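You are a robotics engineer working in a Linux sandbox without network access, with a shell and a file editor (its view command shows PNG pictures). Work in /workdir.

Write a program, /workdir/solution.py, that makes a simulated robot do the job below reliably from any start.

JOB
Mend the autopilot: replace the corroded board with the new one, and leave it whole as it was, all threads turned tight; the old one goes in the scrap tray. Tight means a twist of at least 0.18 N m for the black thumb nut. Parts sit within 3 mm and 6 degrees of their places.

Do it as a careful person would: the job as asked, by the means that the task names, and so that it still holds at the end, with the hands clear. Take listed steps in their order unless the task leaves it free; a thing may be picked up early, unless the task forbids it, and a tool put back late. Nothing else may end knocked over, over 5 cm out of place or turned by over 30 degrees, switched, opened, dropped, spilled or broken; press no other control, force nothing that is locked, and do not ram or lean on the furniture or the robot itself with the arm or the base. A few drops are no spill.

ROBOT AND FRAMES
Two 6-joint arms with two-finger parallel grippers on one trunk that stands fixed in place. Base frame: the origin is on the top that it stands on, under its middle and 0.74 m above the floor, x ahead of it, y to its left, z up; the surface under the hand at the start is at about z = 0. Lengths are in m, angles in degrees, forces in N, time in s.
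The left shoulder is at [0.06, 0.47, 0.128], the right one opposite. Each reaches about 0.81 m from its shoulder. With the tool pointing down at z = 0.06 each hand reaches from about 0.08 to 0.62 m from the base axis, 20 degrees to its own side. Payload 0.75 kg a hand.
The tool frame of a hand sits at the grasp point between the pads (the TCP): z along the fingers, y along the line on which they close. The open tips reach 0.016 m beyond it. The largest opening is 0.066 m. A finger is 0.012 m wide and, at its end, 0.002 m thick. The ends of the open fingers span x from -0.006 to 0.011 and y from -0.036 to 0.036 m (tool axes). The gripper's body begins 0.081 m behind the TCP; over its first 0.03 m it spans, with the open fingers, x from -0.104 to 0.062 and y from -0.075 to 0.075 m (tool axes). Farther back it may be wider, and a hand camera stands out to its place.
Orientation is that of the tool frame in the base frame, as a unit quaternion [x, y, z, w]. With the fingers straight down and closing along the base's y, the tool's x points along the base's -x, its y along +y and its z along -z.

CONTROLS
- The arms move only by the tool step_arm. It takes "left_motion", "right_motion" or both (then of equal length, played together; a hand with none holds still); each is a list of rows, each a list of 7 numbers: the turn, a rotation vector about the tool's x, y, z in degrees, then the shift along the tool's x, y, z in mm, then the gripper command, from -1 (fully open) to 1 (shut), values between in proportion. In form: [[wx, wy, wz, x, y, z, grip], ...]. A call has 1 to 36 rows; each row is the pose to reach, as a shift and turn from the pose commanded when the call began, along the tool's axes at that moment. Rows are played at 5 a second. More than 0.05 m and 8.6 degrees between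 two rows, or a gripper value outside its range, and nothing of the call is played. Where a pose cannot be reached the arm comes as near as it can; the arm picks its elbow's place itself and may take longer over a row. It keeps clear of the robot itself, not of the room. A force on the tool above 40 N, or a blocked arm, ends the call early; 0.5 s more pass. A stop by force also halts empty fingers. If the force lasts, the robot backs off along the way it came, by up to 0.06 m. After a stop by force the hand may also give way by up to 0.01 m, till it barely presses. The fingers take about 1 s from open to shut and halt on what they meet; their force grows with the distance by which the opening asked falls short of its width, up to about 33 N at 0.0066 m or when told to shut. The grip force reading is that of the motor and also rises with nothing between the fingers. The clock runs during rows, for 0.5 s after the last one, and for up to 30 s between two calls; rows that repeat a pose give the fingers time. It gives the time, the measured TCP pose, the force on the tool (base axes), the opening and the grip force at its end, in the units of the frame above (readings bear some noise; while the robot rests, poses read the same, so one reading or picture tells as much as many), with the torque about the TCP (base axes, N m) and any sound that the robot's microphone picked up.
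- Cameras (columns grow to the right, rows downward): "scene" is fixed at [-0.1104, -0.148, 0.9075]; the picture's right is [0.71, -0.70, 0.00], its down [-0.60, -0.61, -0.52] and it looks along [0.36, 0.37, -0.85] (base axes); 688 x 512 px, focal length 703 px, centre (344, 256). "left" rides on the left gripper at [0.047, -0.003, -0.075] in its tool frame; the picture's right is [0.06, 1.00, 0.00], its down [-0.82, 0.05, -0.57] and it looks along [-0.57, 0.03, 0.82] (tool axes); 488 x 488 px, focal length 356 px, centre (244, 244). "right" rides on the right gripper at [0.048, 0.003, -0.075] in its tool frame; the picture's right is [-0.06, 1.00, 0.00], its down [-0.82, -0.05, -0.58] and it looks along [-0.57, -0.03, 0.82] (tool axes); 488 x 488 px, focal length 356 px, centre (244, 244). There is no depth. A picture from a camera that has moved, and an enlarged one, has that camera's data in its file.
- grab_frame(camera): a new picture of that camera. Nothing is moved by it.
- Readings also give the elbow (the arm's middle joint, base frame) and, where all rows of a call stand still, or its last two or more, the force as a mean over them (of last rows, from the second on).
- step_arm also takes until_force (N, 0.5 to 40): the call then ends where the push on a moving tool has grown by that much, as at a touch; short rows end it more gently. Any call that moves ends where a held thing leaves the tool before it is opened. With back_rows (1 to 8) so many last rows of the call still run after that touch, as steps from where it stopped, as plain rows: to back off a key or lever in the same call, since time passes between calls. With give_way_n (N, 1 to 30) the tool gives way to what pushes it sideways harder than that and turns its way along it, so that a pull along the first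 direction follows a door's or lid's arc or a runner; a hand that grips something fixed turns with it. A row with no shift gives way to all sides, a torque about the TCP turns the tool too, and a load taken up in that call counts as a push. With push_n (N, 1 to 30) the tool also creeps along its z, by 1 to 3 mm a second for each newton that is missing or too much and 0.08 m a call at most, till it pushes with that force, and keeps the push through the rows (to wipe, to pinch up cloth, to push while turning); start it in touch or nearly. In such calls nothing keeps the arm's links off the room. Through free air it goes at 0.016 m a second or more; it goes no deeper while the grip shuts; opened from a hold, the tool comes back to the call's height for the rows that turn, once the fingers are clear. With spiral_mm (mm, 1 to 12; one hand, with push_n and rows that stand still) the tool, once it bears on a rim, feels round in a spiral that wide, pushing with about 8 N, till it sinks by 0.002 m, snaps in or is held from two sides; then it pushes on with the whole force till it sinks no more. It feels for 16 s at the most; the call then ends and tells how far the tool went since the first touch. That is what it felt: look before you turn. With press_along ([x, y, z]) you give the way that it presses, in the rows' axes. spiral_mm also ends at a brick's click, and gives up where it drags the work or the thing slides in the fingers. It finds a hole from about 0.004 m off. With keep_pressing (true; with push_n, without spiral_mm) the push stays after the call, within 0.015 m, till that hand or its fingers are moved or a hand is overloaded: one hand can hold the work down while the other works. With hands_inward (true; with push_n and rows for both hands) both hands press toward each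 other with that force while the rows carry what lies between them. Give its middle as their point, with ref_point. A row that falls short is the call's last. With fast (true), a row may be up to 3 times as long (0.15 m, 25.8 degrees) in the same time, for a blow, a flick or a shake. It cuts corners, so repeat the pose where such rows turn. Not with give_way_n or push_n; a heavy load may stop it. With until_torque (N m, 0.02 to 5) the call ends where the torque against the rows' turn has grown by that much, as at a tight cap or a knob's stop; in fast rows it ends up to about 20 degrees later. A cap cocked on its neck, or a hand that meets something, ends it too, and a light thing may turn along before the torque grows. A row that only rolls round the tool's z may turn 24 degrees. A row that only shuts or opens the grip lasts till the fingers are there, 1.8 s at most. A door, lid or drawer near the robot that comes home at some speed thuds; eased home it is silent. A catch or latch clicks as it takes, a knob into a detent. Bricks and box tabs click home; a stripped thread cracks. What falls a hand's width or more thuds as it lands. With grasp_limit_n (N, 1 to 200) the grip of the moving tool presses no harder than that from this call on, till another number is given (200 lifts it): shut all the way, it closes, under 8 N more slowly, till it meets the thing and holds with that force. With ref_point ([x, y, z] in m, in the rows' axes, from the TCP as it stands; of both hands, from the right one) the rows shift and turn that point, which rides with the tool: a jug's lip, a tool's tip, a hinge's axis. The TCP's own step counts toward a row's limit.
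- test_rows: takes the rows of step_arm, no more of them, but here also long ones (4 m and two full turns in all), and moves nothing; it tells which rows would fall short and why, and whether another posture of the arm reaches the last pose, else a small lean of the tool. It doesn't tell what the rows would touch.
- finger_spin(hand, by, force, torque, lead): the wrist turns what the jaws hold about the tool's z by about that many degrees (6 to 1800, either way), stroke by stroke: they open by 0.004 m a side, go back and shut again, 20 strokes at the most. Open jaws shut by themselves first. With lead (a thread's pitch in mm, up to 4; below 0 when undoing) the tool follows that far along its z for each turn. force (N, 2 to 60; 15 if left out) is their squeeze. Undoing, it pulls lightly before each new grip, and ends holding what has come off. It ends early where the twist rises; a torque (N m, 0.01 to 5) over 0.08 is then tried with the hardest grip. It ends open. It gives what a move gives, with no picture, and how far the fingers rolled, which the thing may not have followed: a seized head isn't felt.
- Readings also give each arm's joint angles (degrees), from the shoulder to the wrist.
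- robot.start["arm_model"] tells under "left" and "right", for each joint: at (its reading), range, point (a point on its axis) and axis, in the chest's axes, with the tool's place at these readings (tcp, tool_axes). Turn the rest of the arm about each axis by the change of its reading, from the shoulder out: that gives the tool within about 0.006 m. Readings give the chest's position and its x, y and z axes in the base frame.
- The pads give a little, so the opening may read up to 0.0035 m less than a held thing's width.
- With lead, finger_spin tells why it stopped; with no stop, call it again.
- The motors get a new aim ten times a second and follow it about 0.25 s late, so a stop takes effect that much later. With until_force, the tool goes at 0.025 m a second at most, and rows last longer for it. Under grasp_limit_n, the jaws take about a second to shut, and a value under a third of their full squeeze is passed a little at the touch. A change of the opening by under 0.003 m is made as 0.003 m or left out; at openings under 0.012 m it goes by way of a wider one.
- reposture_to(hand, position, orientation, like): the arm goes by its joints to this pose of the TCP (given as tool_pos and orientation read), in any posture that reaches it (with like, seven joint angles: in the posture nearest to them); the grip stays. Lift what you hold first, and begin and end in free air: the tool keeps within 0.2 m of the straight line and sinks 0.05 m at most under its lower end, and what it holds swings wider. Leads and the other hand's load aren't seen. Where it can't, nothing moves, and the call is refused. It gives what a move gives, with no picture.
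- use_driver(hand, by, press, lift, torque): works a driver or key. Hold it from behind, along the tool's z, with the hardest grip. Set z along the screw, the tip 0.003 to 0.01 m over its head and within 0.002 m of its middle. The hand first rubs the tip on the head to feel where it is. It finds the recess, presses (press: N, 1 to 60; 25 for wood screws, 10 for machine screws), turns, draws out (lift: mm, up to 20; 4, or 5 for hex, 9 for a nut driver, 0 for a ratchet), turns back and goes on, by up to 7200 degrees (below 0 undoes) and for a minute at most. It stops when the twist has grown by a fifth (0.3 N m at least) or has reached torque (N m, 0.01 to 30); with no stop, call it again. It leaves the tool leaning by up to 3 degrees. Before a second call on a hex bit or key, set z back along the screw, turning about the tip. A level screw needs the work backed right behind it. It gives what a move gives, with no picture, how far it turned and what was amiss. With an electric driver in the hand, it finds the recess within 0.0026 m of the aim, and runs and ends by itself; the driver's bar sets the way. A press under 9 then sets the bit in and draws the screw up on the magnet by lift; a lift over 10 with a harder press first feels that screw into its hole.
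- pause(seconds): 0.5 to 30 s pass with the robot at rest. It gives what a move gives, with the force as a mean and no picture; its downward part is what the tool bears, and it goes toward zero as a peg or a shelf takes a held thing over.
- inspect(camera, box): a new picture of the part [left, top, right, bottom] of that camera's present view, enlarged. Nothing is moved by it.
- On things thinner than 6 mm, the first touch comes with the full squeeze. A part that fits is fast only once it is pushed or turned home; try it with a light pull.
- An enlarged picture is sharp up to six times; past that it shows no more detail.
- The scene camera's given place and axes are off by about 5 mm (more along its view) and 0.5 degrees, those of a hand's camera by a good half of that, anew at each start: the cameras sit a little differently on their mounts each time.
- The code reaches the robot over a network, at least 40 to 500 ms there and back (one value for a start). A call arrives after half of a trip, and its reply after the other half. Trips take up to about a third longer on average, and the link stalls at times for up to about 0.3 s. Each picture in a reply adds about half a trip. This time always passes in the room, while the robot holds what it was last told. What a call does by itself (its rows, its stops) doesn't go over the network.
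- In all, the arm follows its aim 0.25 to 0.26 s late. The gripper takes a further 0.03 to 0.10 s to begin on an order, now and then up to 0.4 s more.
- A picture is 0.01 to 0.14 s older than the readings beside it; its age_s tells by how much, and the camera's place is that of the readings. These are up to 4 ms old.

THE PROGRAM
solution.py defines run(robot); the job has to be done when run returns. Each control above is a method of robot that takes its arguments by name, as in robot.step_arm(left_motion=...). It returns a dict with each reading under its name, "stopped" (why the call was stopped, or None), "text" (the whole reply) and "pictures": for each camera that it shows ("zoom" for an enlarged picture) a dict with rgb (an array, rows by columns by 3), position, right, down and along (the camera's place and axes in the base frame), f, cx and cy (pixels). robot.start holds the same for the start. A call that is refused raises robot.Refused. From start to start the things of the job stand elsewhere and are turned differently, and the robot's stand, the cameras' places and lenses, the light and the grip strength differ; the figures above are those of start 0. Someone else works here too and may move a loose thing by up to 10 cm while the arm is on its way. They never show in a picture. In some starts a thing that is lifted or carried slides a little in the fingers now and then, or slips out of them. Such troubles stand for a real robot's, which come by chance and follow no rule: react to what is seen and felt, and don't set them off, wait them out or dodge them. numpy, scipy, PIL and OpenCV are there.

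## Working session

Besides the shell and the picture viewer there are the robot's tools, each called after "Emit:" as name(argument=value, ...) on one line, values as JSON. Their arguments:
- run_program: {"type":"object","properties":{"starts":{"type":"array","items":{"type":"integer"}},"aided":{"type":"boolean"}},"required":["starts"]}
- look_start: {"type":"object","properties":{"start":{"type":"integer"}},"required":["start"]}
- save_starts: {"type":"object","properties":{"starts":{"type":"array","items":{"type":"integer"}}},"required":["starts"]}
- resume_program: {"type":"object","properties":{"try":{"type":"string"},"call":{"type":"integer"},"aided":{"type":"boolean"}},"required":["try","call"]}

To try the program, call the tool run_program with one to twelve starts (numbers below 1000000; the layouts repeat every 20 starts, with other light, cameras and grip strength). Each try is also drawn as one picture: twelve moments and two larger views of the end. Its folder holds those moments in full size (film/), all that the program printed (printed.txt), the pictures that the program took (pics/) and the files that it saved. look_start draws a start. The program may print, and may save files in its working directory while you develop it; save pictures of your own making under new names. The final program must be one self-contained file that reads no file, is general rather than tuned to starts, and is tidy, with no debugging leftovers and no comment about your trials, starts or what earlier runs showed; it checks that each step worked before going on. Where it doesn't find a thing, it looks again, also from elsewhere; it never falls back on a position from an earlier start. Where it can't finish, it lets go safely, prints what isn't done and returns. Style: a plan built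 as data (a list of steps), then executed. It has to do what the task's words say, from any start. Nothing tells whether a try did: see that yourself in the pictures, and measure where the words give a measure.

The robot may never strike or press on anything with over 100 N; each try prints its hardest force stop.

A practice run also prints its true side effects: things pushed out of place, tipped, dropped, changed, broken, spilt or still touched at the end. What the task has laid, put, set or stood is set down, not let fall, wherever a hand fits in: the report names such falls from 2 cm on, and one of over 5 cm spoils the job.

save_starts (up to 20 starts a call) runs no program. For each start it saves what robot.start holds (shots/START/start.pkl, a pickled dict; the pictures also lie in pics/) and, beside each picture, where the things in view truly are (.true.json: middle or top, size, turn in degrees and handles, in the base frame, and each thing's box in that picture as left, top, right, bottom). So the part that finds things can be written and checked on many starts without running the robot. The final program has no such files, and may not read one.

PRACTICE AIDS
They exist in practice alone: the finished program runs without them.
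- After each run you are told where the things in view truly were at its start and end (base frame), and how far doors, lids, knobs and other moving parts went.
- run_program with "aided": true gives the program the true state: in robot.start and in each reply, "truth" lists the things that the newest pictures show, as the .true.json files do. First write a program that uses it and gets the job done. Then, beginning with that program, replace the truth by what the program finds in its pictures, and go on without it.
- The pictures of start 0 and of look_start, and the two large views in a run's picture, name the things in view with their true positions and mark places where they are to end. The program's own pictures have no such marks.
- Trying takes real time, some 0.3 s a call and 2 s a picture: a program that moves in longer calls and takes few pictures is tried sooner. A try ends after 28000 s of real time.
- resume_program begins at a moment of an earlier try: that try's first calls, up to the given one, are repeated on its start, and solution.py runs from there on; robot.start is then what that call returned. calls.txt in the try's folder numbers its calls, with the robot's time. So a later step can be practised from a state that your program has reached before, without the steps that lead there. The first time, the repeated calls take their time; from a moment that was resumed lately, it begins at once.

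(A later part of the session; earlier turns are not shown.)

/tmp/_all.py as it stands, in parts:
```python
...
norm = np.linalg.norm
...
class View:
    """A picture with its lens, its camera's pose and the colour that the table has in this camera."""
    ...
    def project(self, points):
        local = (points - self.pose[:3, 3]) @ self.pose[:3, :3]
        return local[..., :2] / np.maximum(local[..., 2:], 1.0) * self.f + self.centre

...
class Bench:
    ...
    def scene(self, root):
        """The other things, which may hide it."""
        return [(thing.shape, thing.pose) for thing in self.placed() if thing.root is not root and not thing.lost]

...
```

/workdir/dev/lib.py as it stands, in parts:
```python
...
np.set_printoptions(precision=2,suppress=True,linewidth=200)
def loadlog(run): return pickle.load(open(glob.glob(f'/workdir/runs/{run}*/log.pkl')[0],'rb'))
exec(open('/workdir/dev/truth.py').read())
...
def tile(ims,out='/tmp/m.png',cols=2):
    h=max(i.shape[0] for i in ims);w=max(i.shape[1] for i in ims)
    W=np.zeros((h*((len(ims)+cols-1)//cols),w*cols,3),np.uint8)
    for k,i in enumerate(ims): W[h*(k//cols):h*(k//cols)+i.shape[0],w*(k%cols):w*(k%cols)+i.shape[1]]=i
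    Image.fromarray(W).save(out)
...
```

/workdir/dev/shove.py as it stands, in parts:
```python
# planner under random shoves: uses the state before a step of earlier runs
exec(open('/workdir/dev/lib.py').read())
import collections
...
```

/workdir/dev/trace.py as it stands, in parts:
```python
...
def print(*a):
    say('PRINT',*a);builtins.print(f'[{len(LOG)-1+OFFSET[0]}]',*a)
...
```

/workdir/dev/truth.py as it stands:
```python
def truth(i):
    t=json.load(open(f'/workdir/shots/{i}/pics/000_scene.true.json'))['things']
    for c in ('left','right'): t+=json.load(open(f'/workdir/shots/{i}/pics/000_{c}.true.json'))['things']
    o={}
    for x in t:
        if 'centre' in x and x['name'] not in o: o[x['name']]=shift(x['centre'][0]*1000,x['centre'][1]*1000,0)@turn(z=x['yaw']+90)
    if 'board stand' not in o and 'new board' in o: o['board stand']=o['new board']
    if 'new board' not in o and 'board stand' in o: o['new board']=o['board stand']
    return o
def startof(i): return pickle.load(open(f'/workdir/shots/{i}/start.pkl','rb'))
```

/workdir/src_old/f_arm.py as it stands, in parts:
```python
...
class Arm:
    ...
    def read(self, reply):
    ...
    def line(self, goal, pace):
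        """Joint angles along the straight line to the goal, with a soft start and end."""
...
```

Emit:
run_program(starts=[200,201,202,203,204,205,206,207,208,209,210,211], aided=true)

```text
start 200: the program ran to its end; ended at 414 s after 172 calls; force stops 0; side effects: none; picture: runs/032_start200/film.png
truly, at the start (base frame, m): autopilot cover middle [0.36, 0.05, 0.07], turned -90.0 degrees; new board middle [0.283, -0.166, 0.038], turned -73.0 degrees; black thumb nut middle [0.36, 0.126, 0.112], turned -90.0 degrees; black thumb nut middle [0.36, -0.026, 0.112], turned -90.0 degrees; scrap tray top [0.276, 0.384, 0.004], turned -70.0 degrees; board stand middle [0.283, -0.166, 0.008], turned -73.0 degrees; scrap tray middle [0.276, 0.384, 0.018], turned -70.0 degrees; leaflet middle [0.602, 0.049, 0.133], turned -109.0 degrees
truly, at the end (base frame, m): retaining bar middle [0.461, 0.311, 0.006], turned -89.0 degrees; autopilot cover middle [0.101, 0.191, 0.054], turned 0.0 degrees; compass board middle [0.36, 0.092, 0.053], turned -90.0 degrees; processor board middle [0.36, 0.008, 0.053], turned -90.0 degrees; new board middle [0.283, -0.166, 0.038], turned -73.0 degrees; black thumb nut middle [0.19, 0.041, 0.008], turned 103.0 degrees; black thumb nut middle [0.191, -0.078, 0.008], turned 104.0 degrees; corroded board middle [0.36, 0.05, 0.053], turned -90.0 degrees; scrap tray top [0.276, 0.384, 0.004], turned -70.0 degrees; scrap tray middle [0.276, 0.384, 0.018], turned -70.0 degrees; leaflet middle [0.602, 0.049, 0.133], turned -109.0 degrees; board stand middle [0.283, -0.166, 0.008], turned -73.0 degrees
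[118]   the cover slipped out of the fingers
[151]   the bar slipped out of the fingers

start 201: the program ran to its end; ended at 532 s after 180 calls; force stops 0; side effects: none; picture: runs/032_start201/film.png
truly, at the start (base frame, m): autopilot cover middle [0.31, 0.0, 0.07], turned -90.0 degrees; new board middle [0.241, -0.271, 0.038], turned -101.0 degrees; black thumb nut middle [0.31, 0.076, 0.112], turned -90.0 degrees; black thumb nut middle [0.31, -0.076, 0.112], turned -90.0 degrees; scrap tray top [0.133, 0.239, 0.004], turned -66.0 degrees; leaflet middle [0.52, -0.122, 0.133], turned -77.0 degrees; board stand middle [0.241, -0.271, 0.008], turned -101.0 degrees; scrap tray middle [0.133, 0.239, 0.018], turned -66.0 degrees
truly, at the end (base frame, m): retaining bar middle [0.31, 0.0, 0.093], turned -90.0 degrees; autopilot cover middle [0.024, 0.12, 0.051], turned -34.0 degrees; compass board middle [0.31, 0.042, 0.053], turned -90.0 degrees; processor board middle [0.31, -0.042, 0.053], turned -90.0 degrees; new board middle [0.241, -0.271, 0.038], turned -101.0 degrees; black thumb nut middle [0.316, 0.205, 0.008], turned -136.0 degrees; black thumb nut middle [0.164, -0.091, 0.008], turned -137.0 degrees; corroded board middle [0.31, 0.0, 0.053], turned -90.0 degrees; scrap tray top [0.135, 0.24, 0.004], turned -66.0 degrees; board stand middle [0.241, -0.271, 0.008], turned -101.0 degrees; scrap tray middle [0.135, 0.24, 0.018], turned -66.0 degrees; leaflet middle [0.52, -0.122, 0.133], turned -77.0 degrees
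[115]   the cover slipped out of the fingers
[180]   the cover is nowhere to be seen
[180] STOPPED the cover is nowhere to be seen

start 202: the program ran to its end; ended at 522 s after 219 calls; force stops 0; side effects: none; picture: runs/032_start202/film.png
truly, at the start (base frame, m): autopilot cover middle [0.36, 0.0, 0.07], turned -90.0 degrees; new board middle [0.339, -0.262, 0.038], turned -82.0 degrees; black thumb nut middle [0.36, 0.076, 0.112], turned -90.0 degrees; black thumb nut middle [0.36, -0.076, 0.112], turned -90.0 degrees; scrap tray top [0.38, 0.314, 0.004], turned -67.0 degrees; board stand middle [0.339, -0.262, 0.008], turned -82.0 degrees; scrap tray middle [0.38, 0.314, 0.018], turned -67.0 degrees; leaflet middle [0.666, 0.104, 0.133], turned -97.0 degrees
truly, at the end (base frame, m): retaining bar middle [0.184, -0.024, 0.006], turned -63.0 degrees; autopilot cover middle [0.101, -0.091, 0.051], turned 55.0 degrees; compass board middle [0.36, 0.042, 0.053], turned -90.0 degrees; processor board middle [0.36, -0.042, 0.053], turned -90.0 degrees; new board middle [0.339, -0.262, 0.038], turned -82.0 degrees; black thumb nut middle [0.108, 0.045, 0.008], turned -78.0 degrees; black thumb nut middle [0.22, -0.128, 0.008], turned -96.0 degrees; corroded board middle [0.36, 0.0, 0.053], turned -90.0 degrees; scrap tray top [0.38, 0.314, 0.004], turned -67.0 degrees; board stand middle [0.339, -0.262, 0.008], turned -82.0 degrees; scrap tray middle [0.38, 0.314, 0.018], turned -67.0 degrees; leaflet middle [0.666, 0.104, 0.133], turned -97.0 degrees
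[151]   the right nut doesn't come off
[191]   the cover slipped out of the fingers
[211]   the bar slipped out of the fingers

start 203: the program ran to its end; ended at 357 s after 145 calls; force stops 0; side effects: none; picture: runs/032_start203/film.png
truly, at the start (base frame, m): autopilot cover middle [0.31, 0.0, 0.07], turned -90.0 degrees; new board middle [0.175, -0.212, 0.038], turned -115.0 degrees; black thumb nut middle [0.31, 0.076, 0.112], turned -90.0 degrees; black thumb nut middle [0.31, -0.076, 0.112], turned -90.0 degrees; scrap tray top [0.153, 0.261, 0.004], turned -97.0 degrees; leaflet middle [0.572, -0.05, 0.133], turned -89.0 degrees; board stand middle [0.175, -0.212, 0.008], turned -115.0 degrees; scrap tray middle [0.153, 0.261, 0.018], turned -97.0 degrees
truly, at the end (base frame, m): autopilot cover middle [0.318, 0.0, 0.083], turned -90.0 degrees; new board middle [0.175, -0.212, 0.038], turned -115.0 degrees; black thumb nut middle [0.132, -0.063, 0.008], turned -139.0 degrees; black thumb nut middle [0.162, 0.055, 0.008], turned -140.0 degrees; scrap tray top [0.153, 0.261, 0.004], turned -97.0 degrees; scrap tray middle [0.153, 0.261, 0.018], turned -97.0 degrees; board stand middle [0.175, -0.212, 0.008], turned -115.0 degrees
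[111]   the cover slipped out of the fingers
[128]   the cover slipped out of the fingers
[137]   the autopilot can't be made out
[141]   the autopilot can't be made out
[145]   the autopilot can't be made out
[145] STOPPED 3 tries have failed

start 204: the program ran to its end; ended at 440 s after 160 calls; force stops 0; side effects: none; picture: runs/032_start204/film.png
truly, at the start (base frame, m): autopilot cover middle [0.36, 0.05, 0.07], turned -90.0 degrees; new board middle [0.288, -0.207, 0.038], turned -73.0 degrees; black thumb nut middle [0.36, 0.126, 0.112], turned -90.0 degrees; black thumb nut middle [0.36, -0.026, 0.112], turned -90.0 degrees; scrap tray top [0.247, 0.332, 0.004], turned -119.0 degrees; scrap tray middle [0.247, 0.332, 0.018], turned -119.0 degrees; board stand middle [0.288, -0.207, 0.008], turned -73.0 degrees; leaflet middle [0.587, 0.119, 0.133], turned -103.0 degrees
truly, at the end (base frame, m): retaining bar middle [0.36, 0.05, 0.093], turned -90.0 degrees; autopilot cover middle [0.017, -0.166, 0.047], turned -32.0 degrees; compass board middle [0.36, 0.092, 0.053], turned -90.0 degrees; processor board middle [0.36, 0.008, 0.053], turned -90.0 degrees; new board middle [0.288, -0.207, 0.038], turned -73.0 degrees; black thumb nut middle [0.149, 0.064, 0.008], turned 166.0 degrees; black thumb nut middle [0.18, -0.029, 0.008], turned -70.0 degrees; corroded board middle [0.36, 0.05, 0.053], turned -90.0 degrees; scrap tray top [0.247, 0.332, 0.004], turned -119.0 degrees; scrap tray middle [0.247, 0.332, 0.018], turned -119.0 degrees; board stand middle [0.288, -0.207, 0.008], turned -73.0 degrees
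[119]   the cover slipped out of the fingers
[160] STOPPED the cover is nowhere to be seen

start 205: the program ran to its end; ended at 526 s after 183 calls; force stops 0; side effects: none; picture: runs/032_start205/film.png
truly, at the start (base frame, m): autopilot cover middle [0.36, 0.15, 0.07], turned -90.0 degrees; new board middle [0.271, -0.071, 0.038], turned -75.0 degrees; black thumb nut middle [0.36, 0.226, 0.112], turned -90.0 degrees; black thumb nut middle [0.36, 0.074, 0.112], turned -90.0 degrees; scrap tray top [0.253, 0.368, 0.004], turned -116.0 degrees; scrap tray middle [0.253, 0.368, 0.018], turned -116.0 degrees; leaflet middle [0.672, 0.186, 0.133], turned -82.0 degrees
truly, at the end (base frame, m): retaining bar middle [0.36, 0.15, 0.093], turned -90.0 degrees; autopilot cover middle [0.362, 0.064, 0.096], turned -85.0 degrees; compass board middle [0.36, 0.192, 0.053], turned -90.0 degrees; new board middle [0.271, -0.071, 0.038], turned -75.0 degrees; black thumb nut middle [0.187, 0.138, 0.008], turned 103.0 degrees; black thumb nut middle [0.428, 0.35, 0.008], turned -145.0 degrees; corroded board middle [0.36, 0.15, 0.053], turned -90.0 degrees; scrap tray top [0.253, 0.368, 0.004], turned -116.0 degrees; scrap tray middle [0.253, 0.368, 0.018], turned -116.0 degrees; board stand middle [0.271, -0.071, 0.008], turned -75.0 degrees
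[118]   the cover slipped out of the fingers
[183]   the cover is nowhere to be seen
[183] STOPPED the cover is nowhere to be seen

start 206: the program ran to its end; ended at 570 s after 182 calls; force stops 0; side effects: none; picture: runs/032_start206/film.png
truly, at the start (base frame, m): autopilot cover middle [0.31, 0.0, 0.07], turned -90.0 degrees; new board middle [0.238, -0.186, 0.038], turned -120.0 degrees; black thumb nut middle [0.31, 0.076, 0.112], turned -90.0 degrees; black thumb nut middle [0.31, -0.076, 0.112], turned -90.0 degrees; scrap tray top [0.215, 0.227, 0.004], turned -79.0 degrees; board stand middle [0.238, -0.186, 0.008], turned -120.0 degrees; scrap tray middle [0.215, 0.227, 0.018], turned -79.0 degrees; leaflet middle [0.584, -0.098, 0.133], turned -95.0 degrees
truly, at the end (base frame, m): retaining bar middle [0.31, 0.0, 0.093], turned -91.0 degrees; autopilot cover middle [0.355, 0.053, 0.104], turned -81.0 degrees; compass board middle [0.31, 0.042, 0.053], turned -90.0 degrees; processor board middle [0.31, -0.042, 0.053], turned -90.0 degrees; new board middle [0.238, -0.186, 0.038], turned -120.0 degrees; black thumb nut middle [0.134, -0.056, 0.008], turned -136.0 degrees; black thumb nut middle [0.161, 0.034, 0.008], turned -131.0 degrees; corroded board middle [0.31, 0.0, 0.053], turned -90.0 degrees; scrap tray top [0.215, 0.227, 0.004], turned -79.0 degrees; scrap tray middle [0.215, 0.227, 0.018], turned -79.0 degrees; board stand middle [0.238, -0.186, 0.008], turned -120.0 degrees
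[117]   the cover slipped out of the fingers
[182]   the cover is nowhere to be seen
[182] STOPPED the cover is nowhere to be seen

start 207: the program ran to its end; ended at 329 s after 137 calls; force stops 0; side effects: none; picture: runs/032_start207/film.png
truly, at the start (base frame, m): autopilot cover middle [0.21, -0.1, 0.07], turned -90.0 degrees; new board middle [0.05, -0.274, 0.038], turned -83.0 degrees; black thumb nut middle [0.21, -0.024, 0.112], turned -90.0 degrees; black thumb nut middle [0.21, -0.176, 0.112], turned -90.0 degrees; scrap tray top [0.187, 0.279, 0.004], turned -102.0 degrees; leaflet middle [0.472, -0.099, 0.133], turned -78.0 degrees; scrap tray middle [0.187, 0.279, 0.018], turned -102.0 degrees
truly, at the end (base frame, m): retaining bar middle [0.188, -0.238, 0.028], turned -89.0 degrees; autopilot cover middle [0.108, 0.039, 0.054], turned -101.0 degrees; compass board middle [0.21, -0.058, 0.053], turned -90.0 degrees; processor board middle [0.21, -0.142, 0.053], turned -90.0 degrees; new board middle [0.05, -0.274, 0.038], turned -83.0 degrees; black thumb nut middle [0.124, 0.095, 0.008], turned -68.0 degrees; black thumb nut middle [0.336, -0.286, 0.008], turned 101.0 degrees; corroded board middle [0.21, -0.1, 0.053], turned -90.0 degrees; scrap tray top [0.187, 0.279, 0.004], turned -102.0 degrees; scrap tray middle [0.187, 0.279, 0.018], turned -102.0 degrees; leaflet middle [0.472, -0.099, 0.133], turned -78.0 degrees; board stand middle [0.05, -0.274, 0.008], turned -83.0 degrees
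[117]   the cover slipped out of the fingers
[134]   the bar slipped out of the fingers

start 208: the program ran to its end; ended at 346 s after 138 calls; force stops 0; side effects: none; picture: runs/032_start208/film.png
truly, at the start (base frame, m): autopilot cover middle [0.31, 0.0, 0.07], turned -90.0 degrees; new board middle [0.155, -0.147, 0.038], turned -71.0 degrees; black thumb nut middle [0.31, 0.076, 0.112], turned -90.0 degrees; black thumb nut middle [0.31, -0.076, 0.112], turned -90.0 degrees; scrap tray top [0.097, 0.251, 0.004], turned -95.0 degrees; board stand middle [0.155, -0.147, 0.008], turned -71.0 degrees; scrap tray middle [0.097, 0.251, 0.018], turned -95.0 degrees; leaflet middle [0.583, 0.085, 0.133], turned -96.0 degrees
truly, at the end (base frame, m): retaining bar middle [0.188, 0.076, 0.006], turned -97.0 degrees; autopilot cover middle [0.432, -0.108, 0.047], turned -87.0 degrees; compass board middle [0.31, 0.042, 0.053], turned -90.0 degrees; processor board middle [0.31, -0.042, 0.053], turned -90.0 degrees; new board middle [0.155, -0.147, 0.038], turned -71.0 degrees; black thumb nut middle [0.404, 0.191, 0.008], turned -140.0 degrees; black thumb nut middle [0.158, -0.018, 0.008], turned -137.0 degrees; corroded board middle [0.31, 0.0, 0.053], turned -90.0 degrees; scrap tray top [0.097, 0.251, 0.004], turned -95.0 degrees; scrap tray middle [0.097, 0.251, 0.018], turned -95.0 degrees; board stand middle [0.155, -0.147, 0.008], turned -71.0 degrees
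[116]   the cover slipped out of the fingers
[135]   the bar slipped out of the fingers

start 209: the program ran to its end; ended at 384 s after 163 calls; force stops 0; side effects: none; picture: runs/032_start209/film.png
truly, at the start (base frame, m): autopilot cover middle [0.31, 0.0, 0.07], turned -90.0 degrees; new board middle [0.306, -0.288, 0.038], turned -122.0 degrees; black thumb nut middle [0.31, 0.076, 0.112], turned -90.0 degrees; black thumb nut middle [0.31, -0.076, 0.112], turned -90.0 degrees; scrap tray top [0.279, 0.352, 0.004], turned -111.0 degrees; board stand middle [0.306, -0.288, 0.008], turned -122.0 degrees; leaflet middle [0.569, 0.095, 0.133], turned -97.0 degrees; scrap tray middle [0.279, 0.352, 0.018], turned -111.0 degrees
truly, at the end (base frame, m): retaining bar middle [0.453, -0.27, 0.006], turned -91.0 degrees; autopilot cover middle [0.013, -0.289, 0.094], turned -30.0 degrees; compass board middle [0.31, 0.042, 0.053], turned -90.0 degrees; processor board middle [0.31, -0.042, 0.053], turned -90.0 degrees; new board middle [0.306, -0.288, 0.038], turned -122.0 degrees; black thumb nut middle [0.125, -0.056, 0.008], turned -137.0 degrees; black thumb nut middle [0.159, 0.066, 0.008], turned -140.0 degrees; corroded board middle [0.31, 0.0, 0.053], turned -90.0 degrees; scrap tray top [0.279, 0.352, 0.004], turned -111.0 degrees; board stand middle [0.306, -0.288, 0.008], turned -122.0 degrees; scrap tray middle [0.279, 0.352, 0.018], turned -111.0 degrees; leaflet middle [0.569, 0.095, 0.133], turned -97.0 degrees
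[115]   the cover slipped out of the fingers
[141]   the bar slipped out of the fingers

start 210: the program ran to its end; ended at 378 s after 150 calls; force stops 0; side effects: none; picture: runs/032_start210/film.png
truly, at the start (base frame, m): autopilot cover middle [0.36, 0.0, 0.07], turned -90.0 degrees; new board middle [0.32, -0.209, 0.038], turned -122.0 degrees; black thumb nut middle [0.36, 0.076, 0.112], turned -90.0 degrees; black thumb nut middle [0.36, -0.076, 0.112], turned -90.0 degrees; scrap tray top [0.337, 0.383, 0.004], turned -103.0 degrees; board stand middle [0.32, -0.209, 0.008], turned -122.0 degrees; leaflet middle [0.538, -0.009, 0.133], turned -95.0 degrees; scrap tray middle [0.337, 0.383, 0.018], turned -103.0 degrees
truly, at the end (base frame, m): retaining bar middle [0.276, -0.089, 0.008], turned -93.0 degrees; autopilot cover middle [0.087, 0.171, 0.051], turned -56.0 degrees; compass board middle [0.36, 0.042, 0.053], turned -90.0 degrees; processor board middle [0.36, -0.042, 0.053], turned -90.0 degrees; new board middle [0.32, -0.209, 0.038], turned -122.0 degrees; black thumb nut middle [0.182, -0.001, 0.008], turned 95.0 degrees; black thumb nut middle [0.21, -0.117, 0.008], turned -135.0 degrees; corroded board middle [0.36, 0.0, 0.053], turned -90.0 degrees; board stand middle [0.32, -0.209, 0.008], turned -122.0 degrees; scrap tray middle [0.337, 0.383, 0.018], turned -103.0 degrees; leaflet middle [0.538, -0.009, 0.133], turned -95.0 degrees
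[117]   the cover slipped out of the fingers
[144]   the bar slipped out of the fingers

start 211: the program ran to its end; ended at 383 s after 170 calls; force stops 0; side effects: none; picture: runs/032_start211/film.png
truly, at the start (base frame, m): autopilot cover middle [0.26, -0.05, 0.07], turned -90.0 degrees; new board middle [0.167, -0.295, 0.038], turned -53.0 degrees; black thumb nut middle [0.26, 0.026, 0.112], turned -90.0 degrees; black thumb nut middle [0.26, -0.126, 0.112], turned -90.0 degrees; scrap tray top [0.259, 0.256, 0.004], turned -110.0 degrees; leaflet middle [0.53, 0.078, 0.133], turned -109.0 degrees; board stand middle [0.167, -0.295, 0.008], turned -53.0 degrees; scrap tray middle [0.259, 0.256, 0.018], turned -110.0 degrees
truly, at the end (base frame, m): retaining bar middle [0.127, -0.011, 0.006], turned -90.0 degrees; autopilot cover middle [0.402, -0.341, 0.054], turned -90.0 degrees; compass board middle [0.26, -0.008, 0.053], turned -90.0 degrees; processor board middle [0.26, -0.092, 0.053], turned -90.0 degrees; new board middle [0.167, -0.295, 0.038], turned -53.0 degrees; black thumb nut middle [0.158, 0.136, 0.008], turned -139.0 degrees; black thumb nut middle [0.097, -0.159, 0.008], turned -136.0 degrees; corroded board middle [0.26, -0.05, 0.053], turned -90.0 degrees; scrap tray top [0.259, 0.256, 0.004], turned -110.0 degrees; board stand middle [0.167, -0.295, 0.008], turned -53.0 degrees; scrap tray middle [0.259, 0.256, 0.018], turned -110.0 degrees; leaflet middle [0.53, 0.078, 0.133], turned -109.0 degrees
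[114]   the cover slipped out of the fingers
[148]   the bar slipped out of the fingers
```

```bash
cd /workdir; grep -h FORCED runs/032_*/trace.txt | cut -c1-170; cat > /tmp/v.py <<'EOF'
exec(open('/workdir/dev/lib.py').read())
ims=[]
for d in sorted(glob.glob('/workdir/runs/032_*')):
    L=pickle.load(open(d+'/log.pkl','rb'))
    f=sorted(glob.glob(d+'/pics/*scene.png'),key=lambda f:int(os.path.basename(f).split('_')[0]))[-1]
    p=json.load(open(f[:-4]+'.json'));p['rgb']=np.array(Image.open(f).convert('RGB'));v=View(p)
    u,w=v.project(np.array([[220,0,40.]]))[0].astype(int)
    im=np.pad(np.clip(v.tone*1.3,0,255).astype(np.uint8),((200,200),(200,200),(0,0)))[w+200-150:w+200+150,u+200-175:u+200+175].copy()
    cv2.putText(im,d[-3:],(5,20),0,0.6,(255,255,0),2);ims.append(im)
tile(ims,cols=4)
EOF
OMP_NUM_THREADS=1 python3 /tmp/v.py; sed -n '/STEP 3 /,/STEP 4 /p' runs/032_start202/trace.txt | cut -c1-130
```

```text
[117] FORCED drop cover row 4 at [320.2  32.9 277.2] ('autopilot cover', [0.36, 0.05, 0.07], -89.0, 0)
[150] FORCED drop bar row 4 at [399.2  76.4 181.1] ('retaining bar', [0.36, 0.05, 0.093], -90.0, 0)
[114] FORCED drop cover row 8 at [268.6 154.6 271.2] ('autopilot cover', [0.024, 0.12, 0.051], -34.0, 152)
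[190] FORCED drop cover row 7 at [265.3  41.9 261.9] ('autopilot cover', [0.102, -0.091, 0.051], 55.0, 152)
[210] FORCED drop bar row 5 at [317.5  57.8 158. ] ('retaining bar', [0.184, -0.024, 0.006], -63.0, 180)
[127] FORCED drop cover row 3 at [361.4  59.6 252.7] ('autopilot cover', [0.318, 0.0, 0.083], -90.0, 9)
[118] FORCED drop cover row 5 at [267.5 -67.4 291.2] ('autopilot cover', [0.017, -0.166, 0.047], -32.0, 90)
[117] FORCED drop cover row 7 at [347.7  57.5 281.1] ('autopilot cover', [0.362, 0.064, 0.096], -85.0, 32)
[116] FORCED drop cover row 7 at [400.7  98.7 244.3] ('autopilot cover', [0.355, 0.053, 0.104], -81.0, 39)
[116] FORCED drop cover row 8 at [217.   96.  282.2] ('autopilot cover', [0.108, 0.039, 0.054], -101.0, 0)
[133] FORCED drop bar row 4 at [ 215.7 -152.3  198.8] ('retaining bar', [0.188, -0.238, 0.028], -89.0, 15)
[115] FORCED drop cover row 8 at [ 370.6 -138.9  271.4] ('autopilot cover', [0.432, -0.108, 0.047], -87.0, 90)
[134] FORCED drop bar row 3 at [252.4 111.6 208.9] ('retaining bar', [0.188, 0.076, 0.006], -97.0, 0)
[114] FORCED drop cover row 8 at [357.1 -85.3 320.3] ('autopilot cover', [0.013, -0.289, 0.094], -30.0, 90)
[140] FORCED drop bar row 2 at [319.7  -6.2 206.7] ('retaining bar', [0.319, 0.0, 0.092], -97.0, 0)
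[116] FORCED drop cover row 8 at [291.6  57.  247.2] ('autopilot cover', [0.087, 0.171, 0.051], -56.0, 152)
[143] FORCED drop bar row 6 at [ 281.4 -108.5  154.8] ('retaining bar', [0.276, -0.089, 0.008], -93.0, 90)
[113] FORCED drop cover row 4 at [303.1 -85.1 287.8] ('autopilot cover', [0.248, -0.051, 0.081], -90.0, 13)
[147] FORCED drop bar row 4 at [229.3 -14.8 166.6] ('retaining bar', [0.26, -0.05, 0.093], -90.0, 0)
[54] STEP 3 undo the right nut t 139.7 wall 221
[55]   choose right nut right lean 0 yaw 90
[58]   bearings right True 0.72,0.71/327 [ 7.3 -1.3  0.5  0.3  0.3  0.2] at [373.8 -73.8 212.2]
[61]   bearings right True 0.62,0.60/321 [-0.6  0.3 -0.  -0.1 -0.   0.2] at [364.8 -72.3 149.2]
[66]   roll -159 twist -0.10 op 26.0 [366.5 -71.9 123.8]
[70]   roll -159 twist -0.13 op 26.7 [365.6 -72.2 125. ]
[74]   roll -159 twist -0.14 op 26.6 [365.2 -72.6 126.4]
[78]   roll -159 twist -0.11 op 26.2 [365.5 -72.4 128.7]
[82]   roll -159 twist -0.09 op 26.8 [366.1 -72.2 129.8]
[86]   roll -159 twist -0.08 op 26.2 [366.5 -71.5 130.6]
[92]   roll -159 twist -0.07 op 26.3 [366.1 -72.6 128.6]
[98]   roll -159 twist -0.09 op 26.8 [365.2 -72.6 128. ]
[104]   roll -160 twist -0.08 op 26.1 [365.3 -72.9 128. ]
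[110]   roll -159 twist -0.09 op 26.7 [365.1 -73.1 128. ]
[116]   roll -159 twist -0.07 op 26.5 [364.4 -73.  128.9]
[122]   roll -159 twist -0.12 op 26.6 [364.7 -72.9 129.9]
[128]   roll -159 twist -0.06 op 26.6 [364.2 -73.4 130.6]
[134]   roll -159 twist -0.06 op 26.3 [363.8 -73.3 130.3]
[140]   roll -159 twist -0.07 op 26.6 [365.  -73.2 132.1]
[146]   roll -159 twist -0.08 op 26.8 [364.4 -73.3 133.2]
[151] PRINT   the right nut doesn't come off
[154]   choose right nut right lean 0 yaw 90
[158]   bearings right True 0.71,0.70/312 [ 0.1  0.1  0.2  0.   0.  -0. ] at [361.4 -76.7 218.9]
[161]   bearings right True 0.62,0.61/307 [ 0.1  0.1  0.2  0.1 -0.  -0. ] at [365.4 -71.3 159.7]
[167]   roll -160 twist -0.08 op 26.1 [365.9 -72.6 129.6]
[168]   lift right nut miss [ 0.8 -0.5  1.8 -0.2  0.4  0. ] op 26.1
[169] STEP 4 lay the right nut aside t 400.6 wall 515
```

View /tmp/m.png

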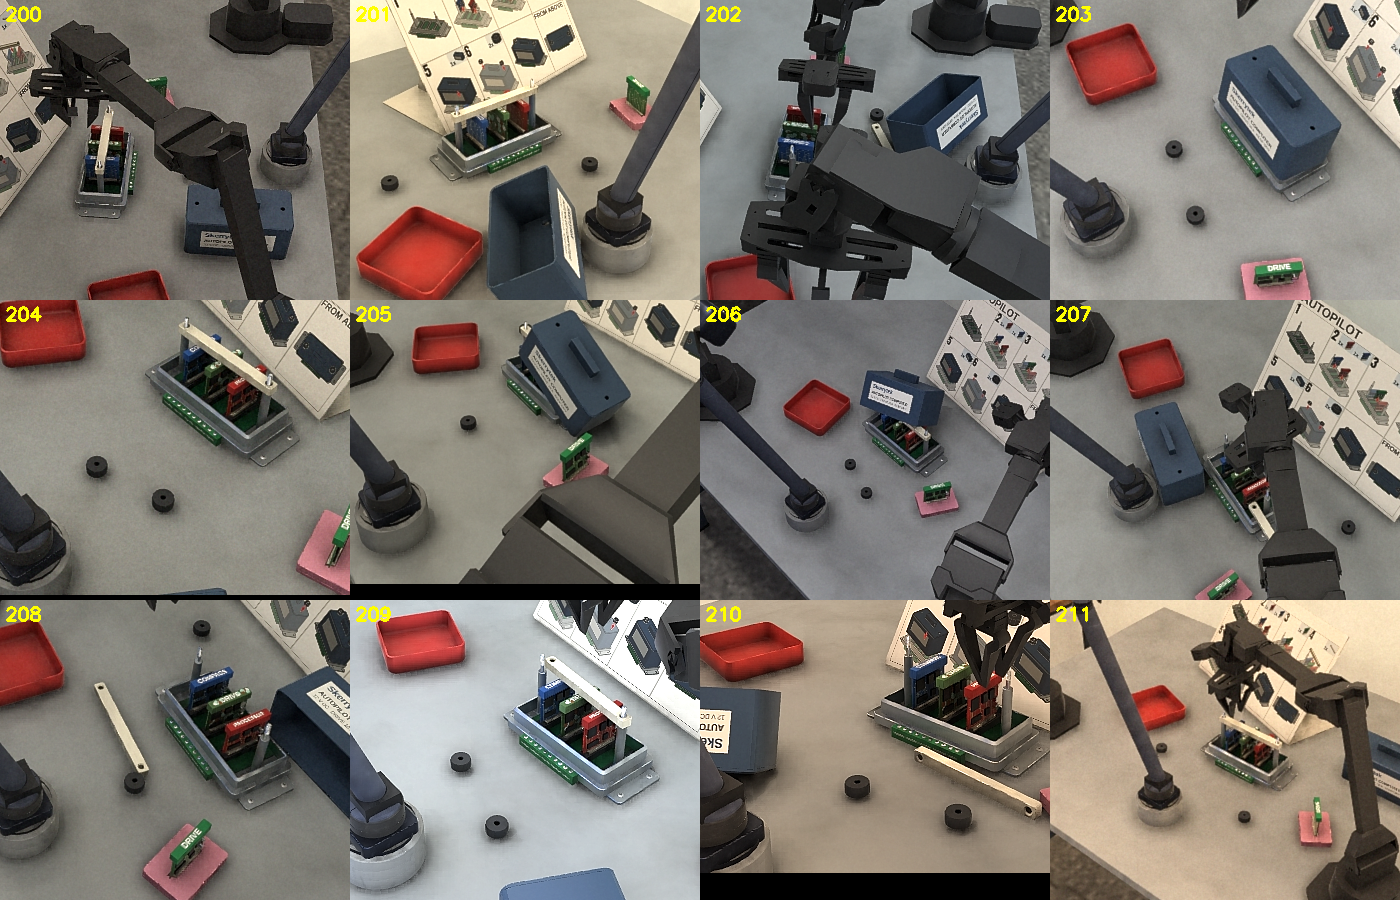

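```bash
cd /workdir && cat > /tmp/v.py <<'EOF'
exec(open('/workdir/dev/lib.py').read())
out={'undo':[], 'on':[]}
for d in sorted(glob.glob('/workdir/runs/03[12]_*')+glob.glob('/workdir/runs/022_*')):
    L=pickle.load(open(d+'/log.pkl','rb'));line=[]
    for i in range(2,len(L)-1):
        n,k,r=L[i];pn,pk,pr=L[i-1]
        if n!='step_arm' or pn!='step_arm': continue
        h='left' if 'left_motion' in k else 'right'
        if h+'_motion' not in pk: continue
        a,b=np.array(pk[h+'_motion']),np.array(k[h+'_motion'])
        if a[-1,6]==1 and abs(a[-1,2])>200 and b[-1,6]==1 and abs(b[-1,2])<10 and len(b)<=5 and norm(b[-1,3:6])>1:
            rise=(r[h+'_tool_pos'][2]-pr[h+'_tool_pos'][2])*1000;df=r[h+'_ft_force'][2]
            out['undo' if a[-1,2]<0 else 'on'].append((rise,-b[-1,5],df))
            line.append(f"{'u' if a[-1,2]<0 else 'o'}{rise:.1f}/{-b[-1,5]:.0f}/{df:.0f}")
    print(d[-3:],*line)
EOF
OMP_NUM_THREADS=1 python3 /tmp/v.py
```

```text
t60 u0.0/13/-10 u3.5/12/-2 u0.0/15/-14 u4.5/16/-3 o0.1/22/-21 o0.0/17/-14
t61 u0.1/14/-16 u5.3/13/-3 u0.0/12/-12 u4.3/12/-4 o-0.1/16/-11 o0.0/17/-15
t63 u0.0/11/-10 u2.2/11/-4 u-0.1/14/-17 u4.4/13/-4 o-0.1/17/-14 o0.1/18/-18
t64 u0.1/12/-12 u3.6/12/-4 u0.1/13/-11 u4.7/11/-3 o0.1/19/-7 o0.1/17/-14
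t65 u0.1/12/-20 u4.9/11/-4 u0.0/3/-5 u1.6/2/-3 o0.0/9/-5 o0.0/13/-14
t66 u0.1/14/-17 u6.1/13/-3 u0.1/13/-14 u4.2/12/-4 o0.1/18/-10 o0.1/17/-16
t68 u0.1/13/-14 u5.9/13/-3 u0.1/11/-14 u3.4/12/-2 o0.1/18/-17 o0.0/16/-10
t69 u0.1/13/-16 u2.1/13/-4 u0.1/15/-18 u6.8/13/-3 o0.2/18/-19 o0.1/18/-19
t70 u0.0/2/-6 u5.6/3/-3 u0.1/2/-2 u3.4/1/-2 o0.0/8/-6 o0.1/7/-6
t71 u0.1/2/0 u2.9/-0/-1 u0.2/12/-18 u5.3/11/-3 o0.1/15/-18 o0.1/7/-7
t72 u0.2/13/-13 u4.8/13/-2 u0.1/13/-13 u3.9/13/-4 o0.0/18/-14 o0.2/17/-17
t73 u0.2/3/-6 u3.2/1/-3 u0.1/2/-7 u3.0/1/-2 o0.0/8/-7 o0.1/5/-4
024 u0.1/12/-17 u2.8/11/-4 u0.0/-2/0 u1.9/-4/-2 o0.1/23/-16 o0.1/17/-17
125 u0.0/10/-16 u4.2/10/-3 u0.2/3/-6 u4.9/3/-3 o-0.1/7/-6 o0.1/15/-18
226 u0.1/13/-11 u4.5/13/-2 u0.1/13/-14 u4.9/13/-4 o0.1/16/-13 o0.1/17/-14
327 u0.0/14/-15 u3.7/11/-4 u0.2/10/-16 u6.3/11/-4 o0.1/12/-20 o0.1/7/-5
216 u0.2/12/-16 u4.4/12/-4 u0.1/10/-13 u3.6/10/-3 o0.1/15/-12 o0.1/14/-14
317 u0.1/12/-17 u4.7/11/-4 u0.0/13/-15 u5.7/13/-5 o0.0/16/-14 o0.2/16/-15
418 u0.1/13/-15 u4.5/12/-3 u0.0/13/-5 u8.0/15/-3 o0.0/20/-14 o0.2/17/-11
519 u0.1/17/-16 u7.1/16/-3 u0.1/13/-18 u4.2/11/-3 o0.1/17/-13 o0.0/6/-0
620 u0.0/12/-15 u2.5/12/-4 u0.1/11/-13 u5.2/9/-3 o0.1/22/-18 o0.1/17/-12
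721 u0.1/13/-15 u4.1/11/-3 u-0.1/14/-13 u6.9/12/-4 o0.0/17/-18 o0.0/18/-16
822 u0.0/1/-1 u0.0/-2/0 u0.4/-1/0 u0.5/0/-1 u1.8/-1/-4 u0.1/13/-16 u5.6/14/-3 o0.1/8/-8 o0.0/8/-4
923 u0.1/10/-12 u3.9/12/-4 u-0.1/12/-11 u1.9/10/-4 o0.0/18/-17 o3.1/17/-3 o2.9/17/-3 o2.1/18/-4 o2.9/18/-4
200 u0.1/13/-14 u3.8/11/-3 u0.0/11/-11 u3.6/11/-2
201 u0.1/13/-12 u3.1/11/-4 u-0.1/13/-13 u5.2/13/-3
202 u0.0/-1/0 u2.0/-0/-3 u0.0/3/-4 u0.7/-1/0 u0.1/-1/0 u0.2/-1/-1 u0.1/-1/-0 u0.0/-0/0 u0.3/1/-1 u0.0/1/-1 u0.1/0/-2 u0.3/2/-3 u0.1/2/-1 u4.6/2/-3
203 u0.1/13/-11 u4.4/12/-3 u-0.1/12/-12 u4.9/12/-2
204 u0.1/13/-11 u3.7/12/-3 u0.0/8/-6 u5.8/9/-3
205 u0.1/12/-18 u6.0/12/-3 u0.0/2/-6 u1.7/1/-3
206 u0.1/13/-16 u4.0/12/-3 u0.1/13/-16 u4.1/11/-4
207 u0.1/11/-14 u4.5/13/-3 u0.1/10/-19 u5.1/10/-4
208 u0.0/13/-12 u4.2/10/-2 u0.1/12/-15 u3.2/11/-4
209 u0.0/11/-9 u1.9/10/-3 u0.1/12/-13 u6.8/15/-2
210 u0.0/2/-6 u2.1/0/-3 u0.0/2/-3 u3.7/1/-2
211 u0.0/2/-1 u2.8/1/-2 u0.2/13/-14 u4.3/10/-4
```

```bash
cd /workdir && ls && wc -l src/*.py && cat dev/mk.sh
```

```text
__pycache__
dev
mont.py
pics
runs
shots
solution.py
src
src_old
start0
  118 src/a_geom.py
  127 src/b_shapes.py
  250 src/c_view.py
   94 src/d_models.py
  139 src/e_chain.py
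  329 src/f_arm.py
  198 src/g_bench.py
  493 src/h_job.py
 1748 total
#!/bin/bash
# mk.sh          -> final; mk.sh t ['python line'] -> with tracing
cd /workdir
cat src/[a-z]_*.py > solution.py
if [ "$1" = t ]; then cat dev/trace.py >> solution.py; echo "$2" >> solution.py; fi
python3 -m py_compile solution.py; date
```

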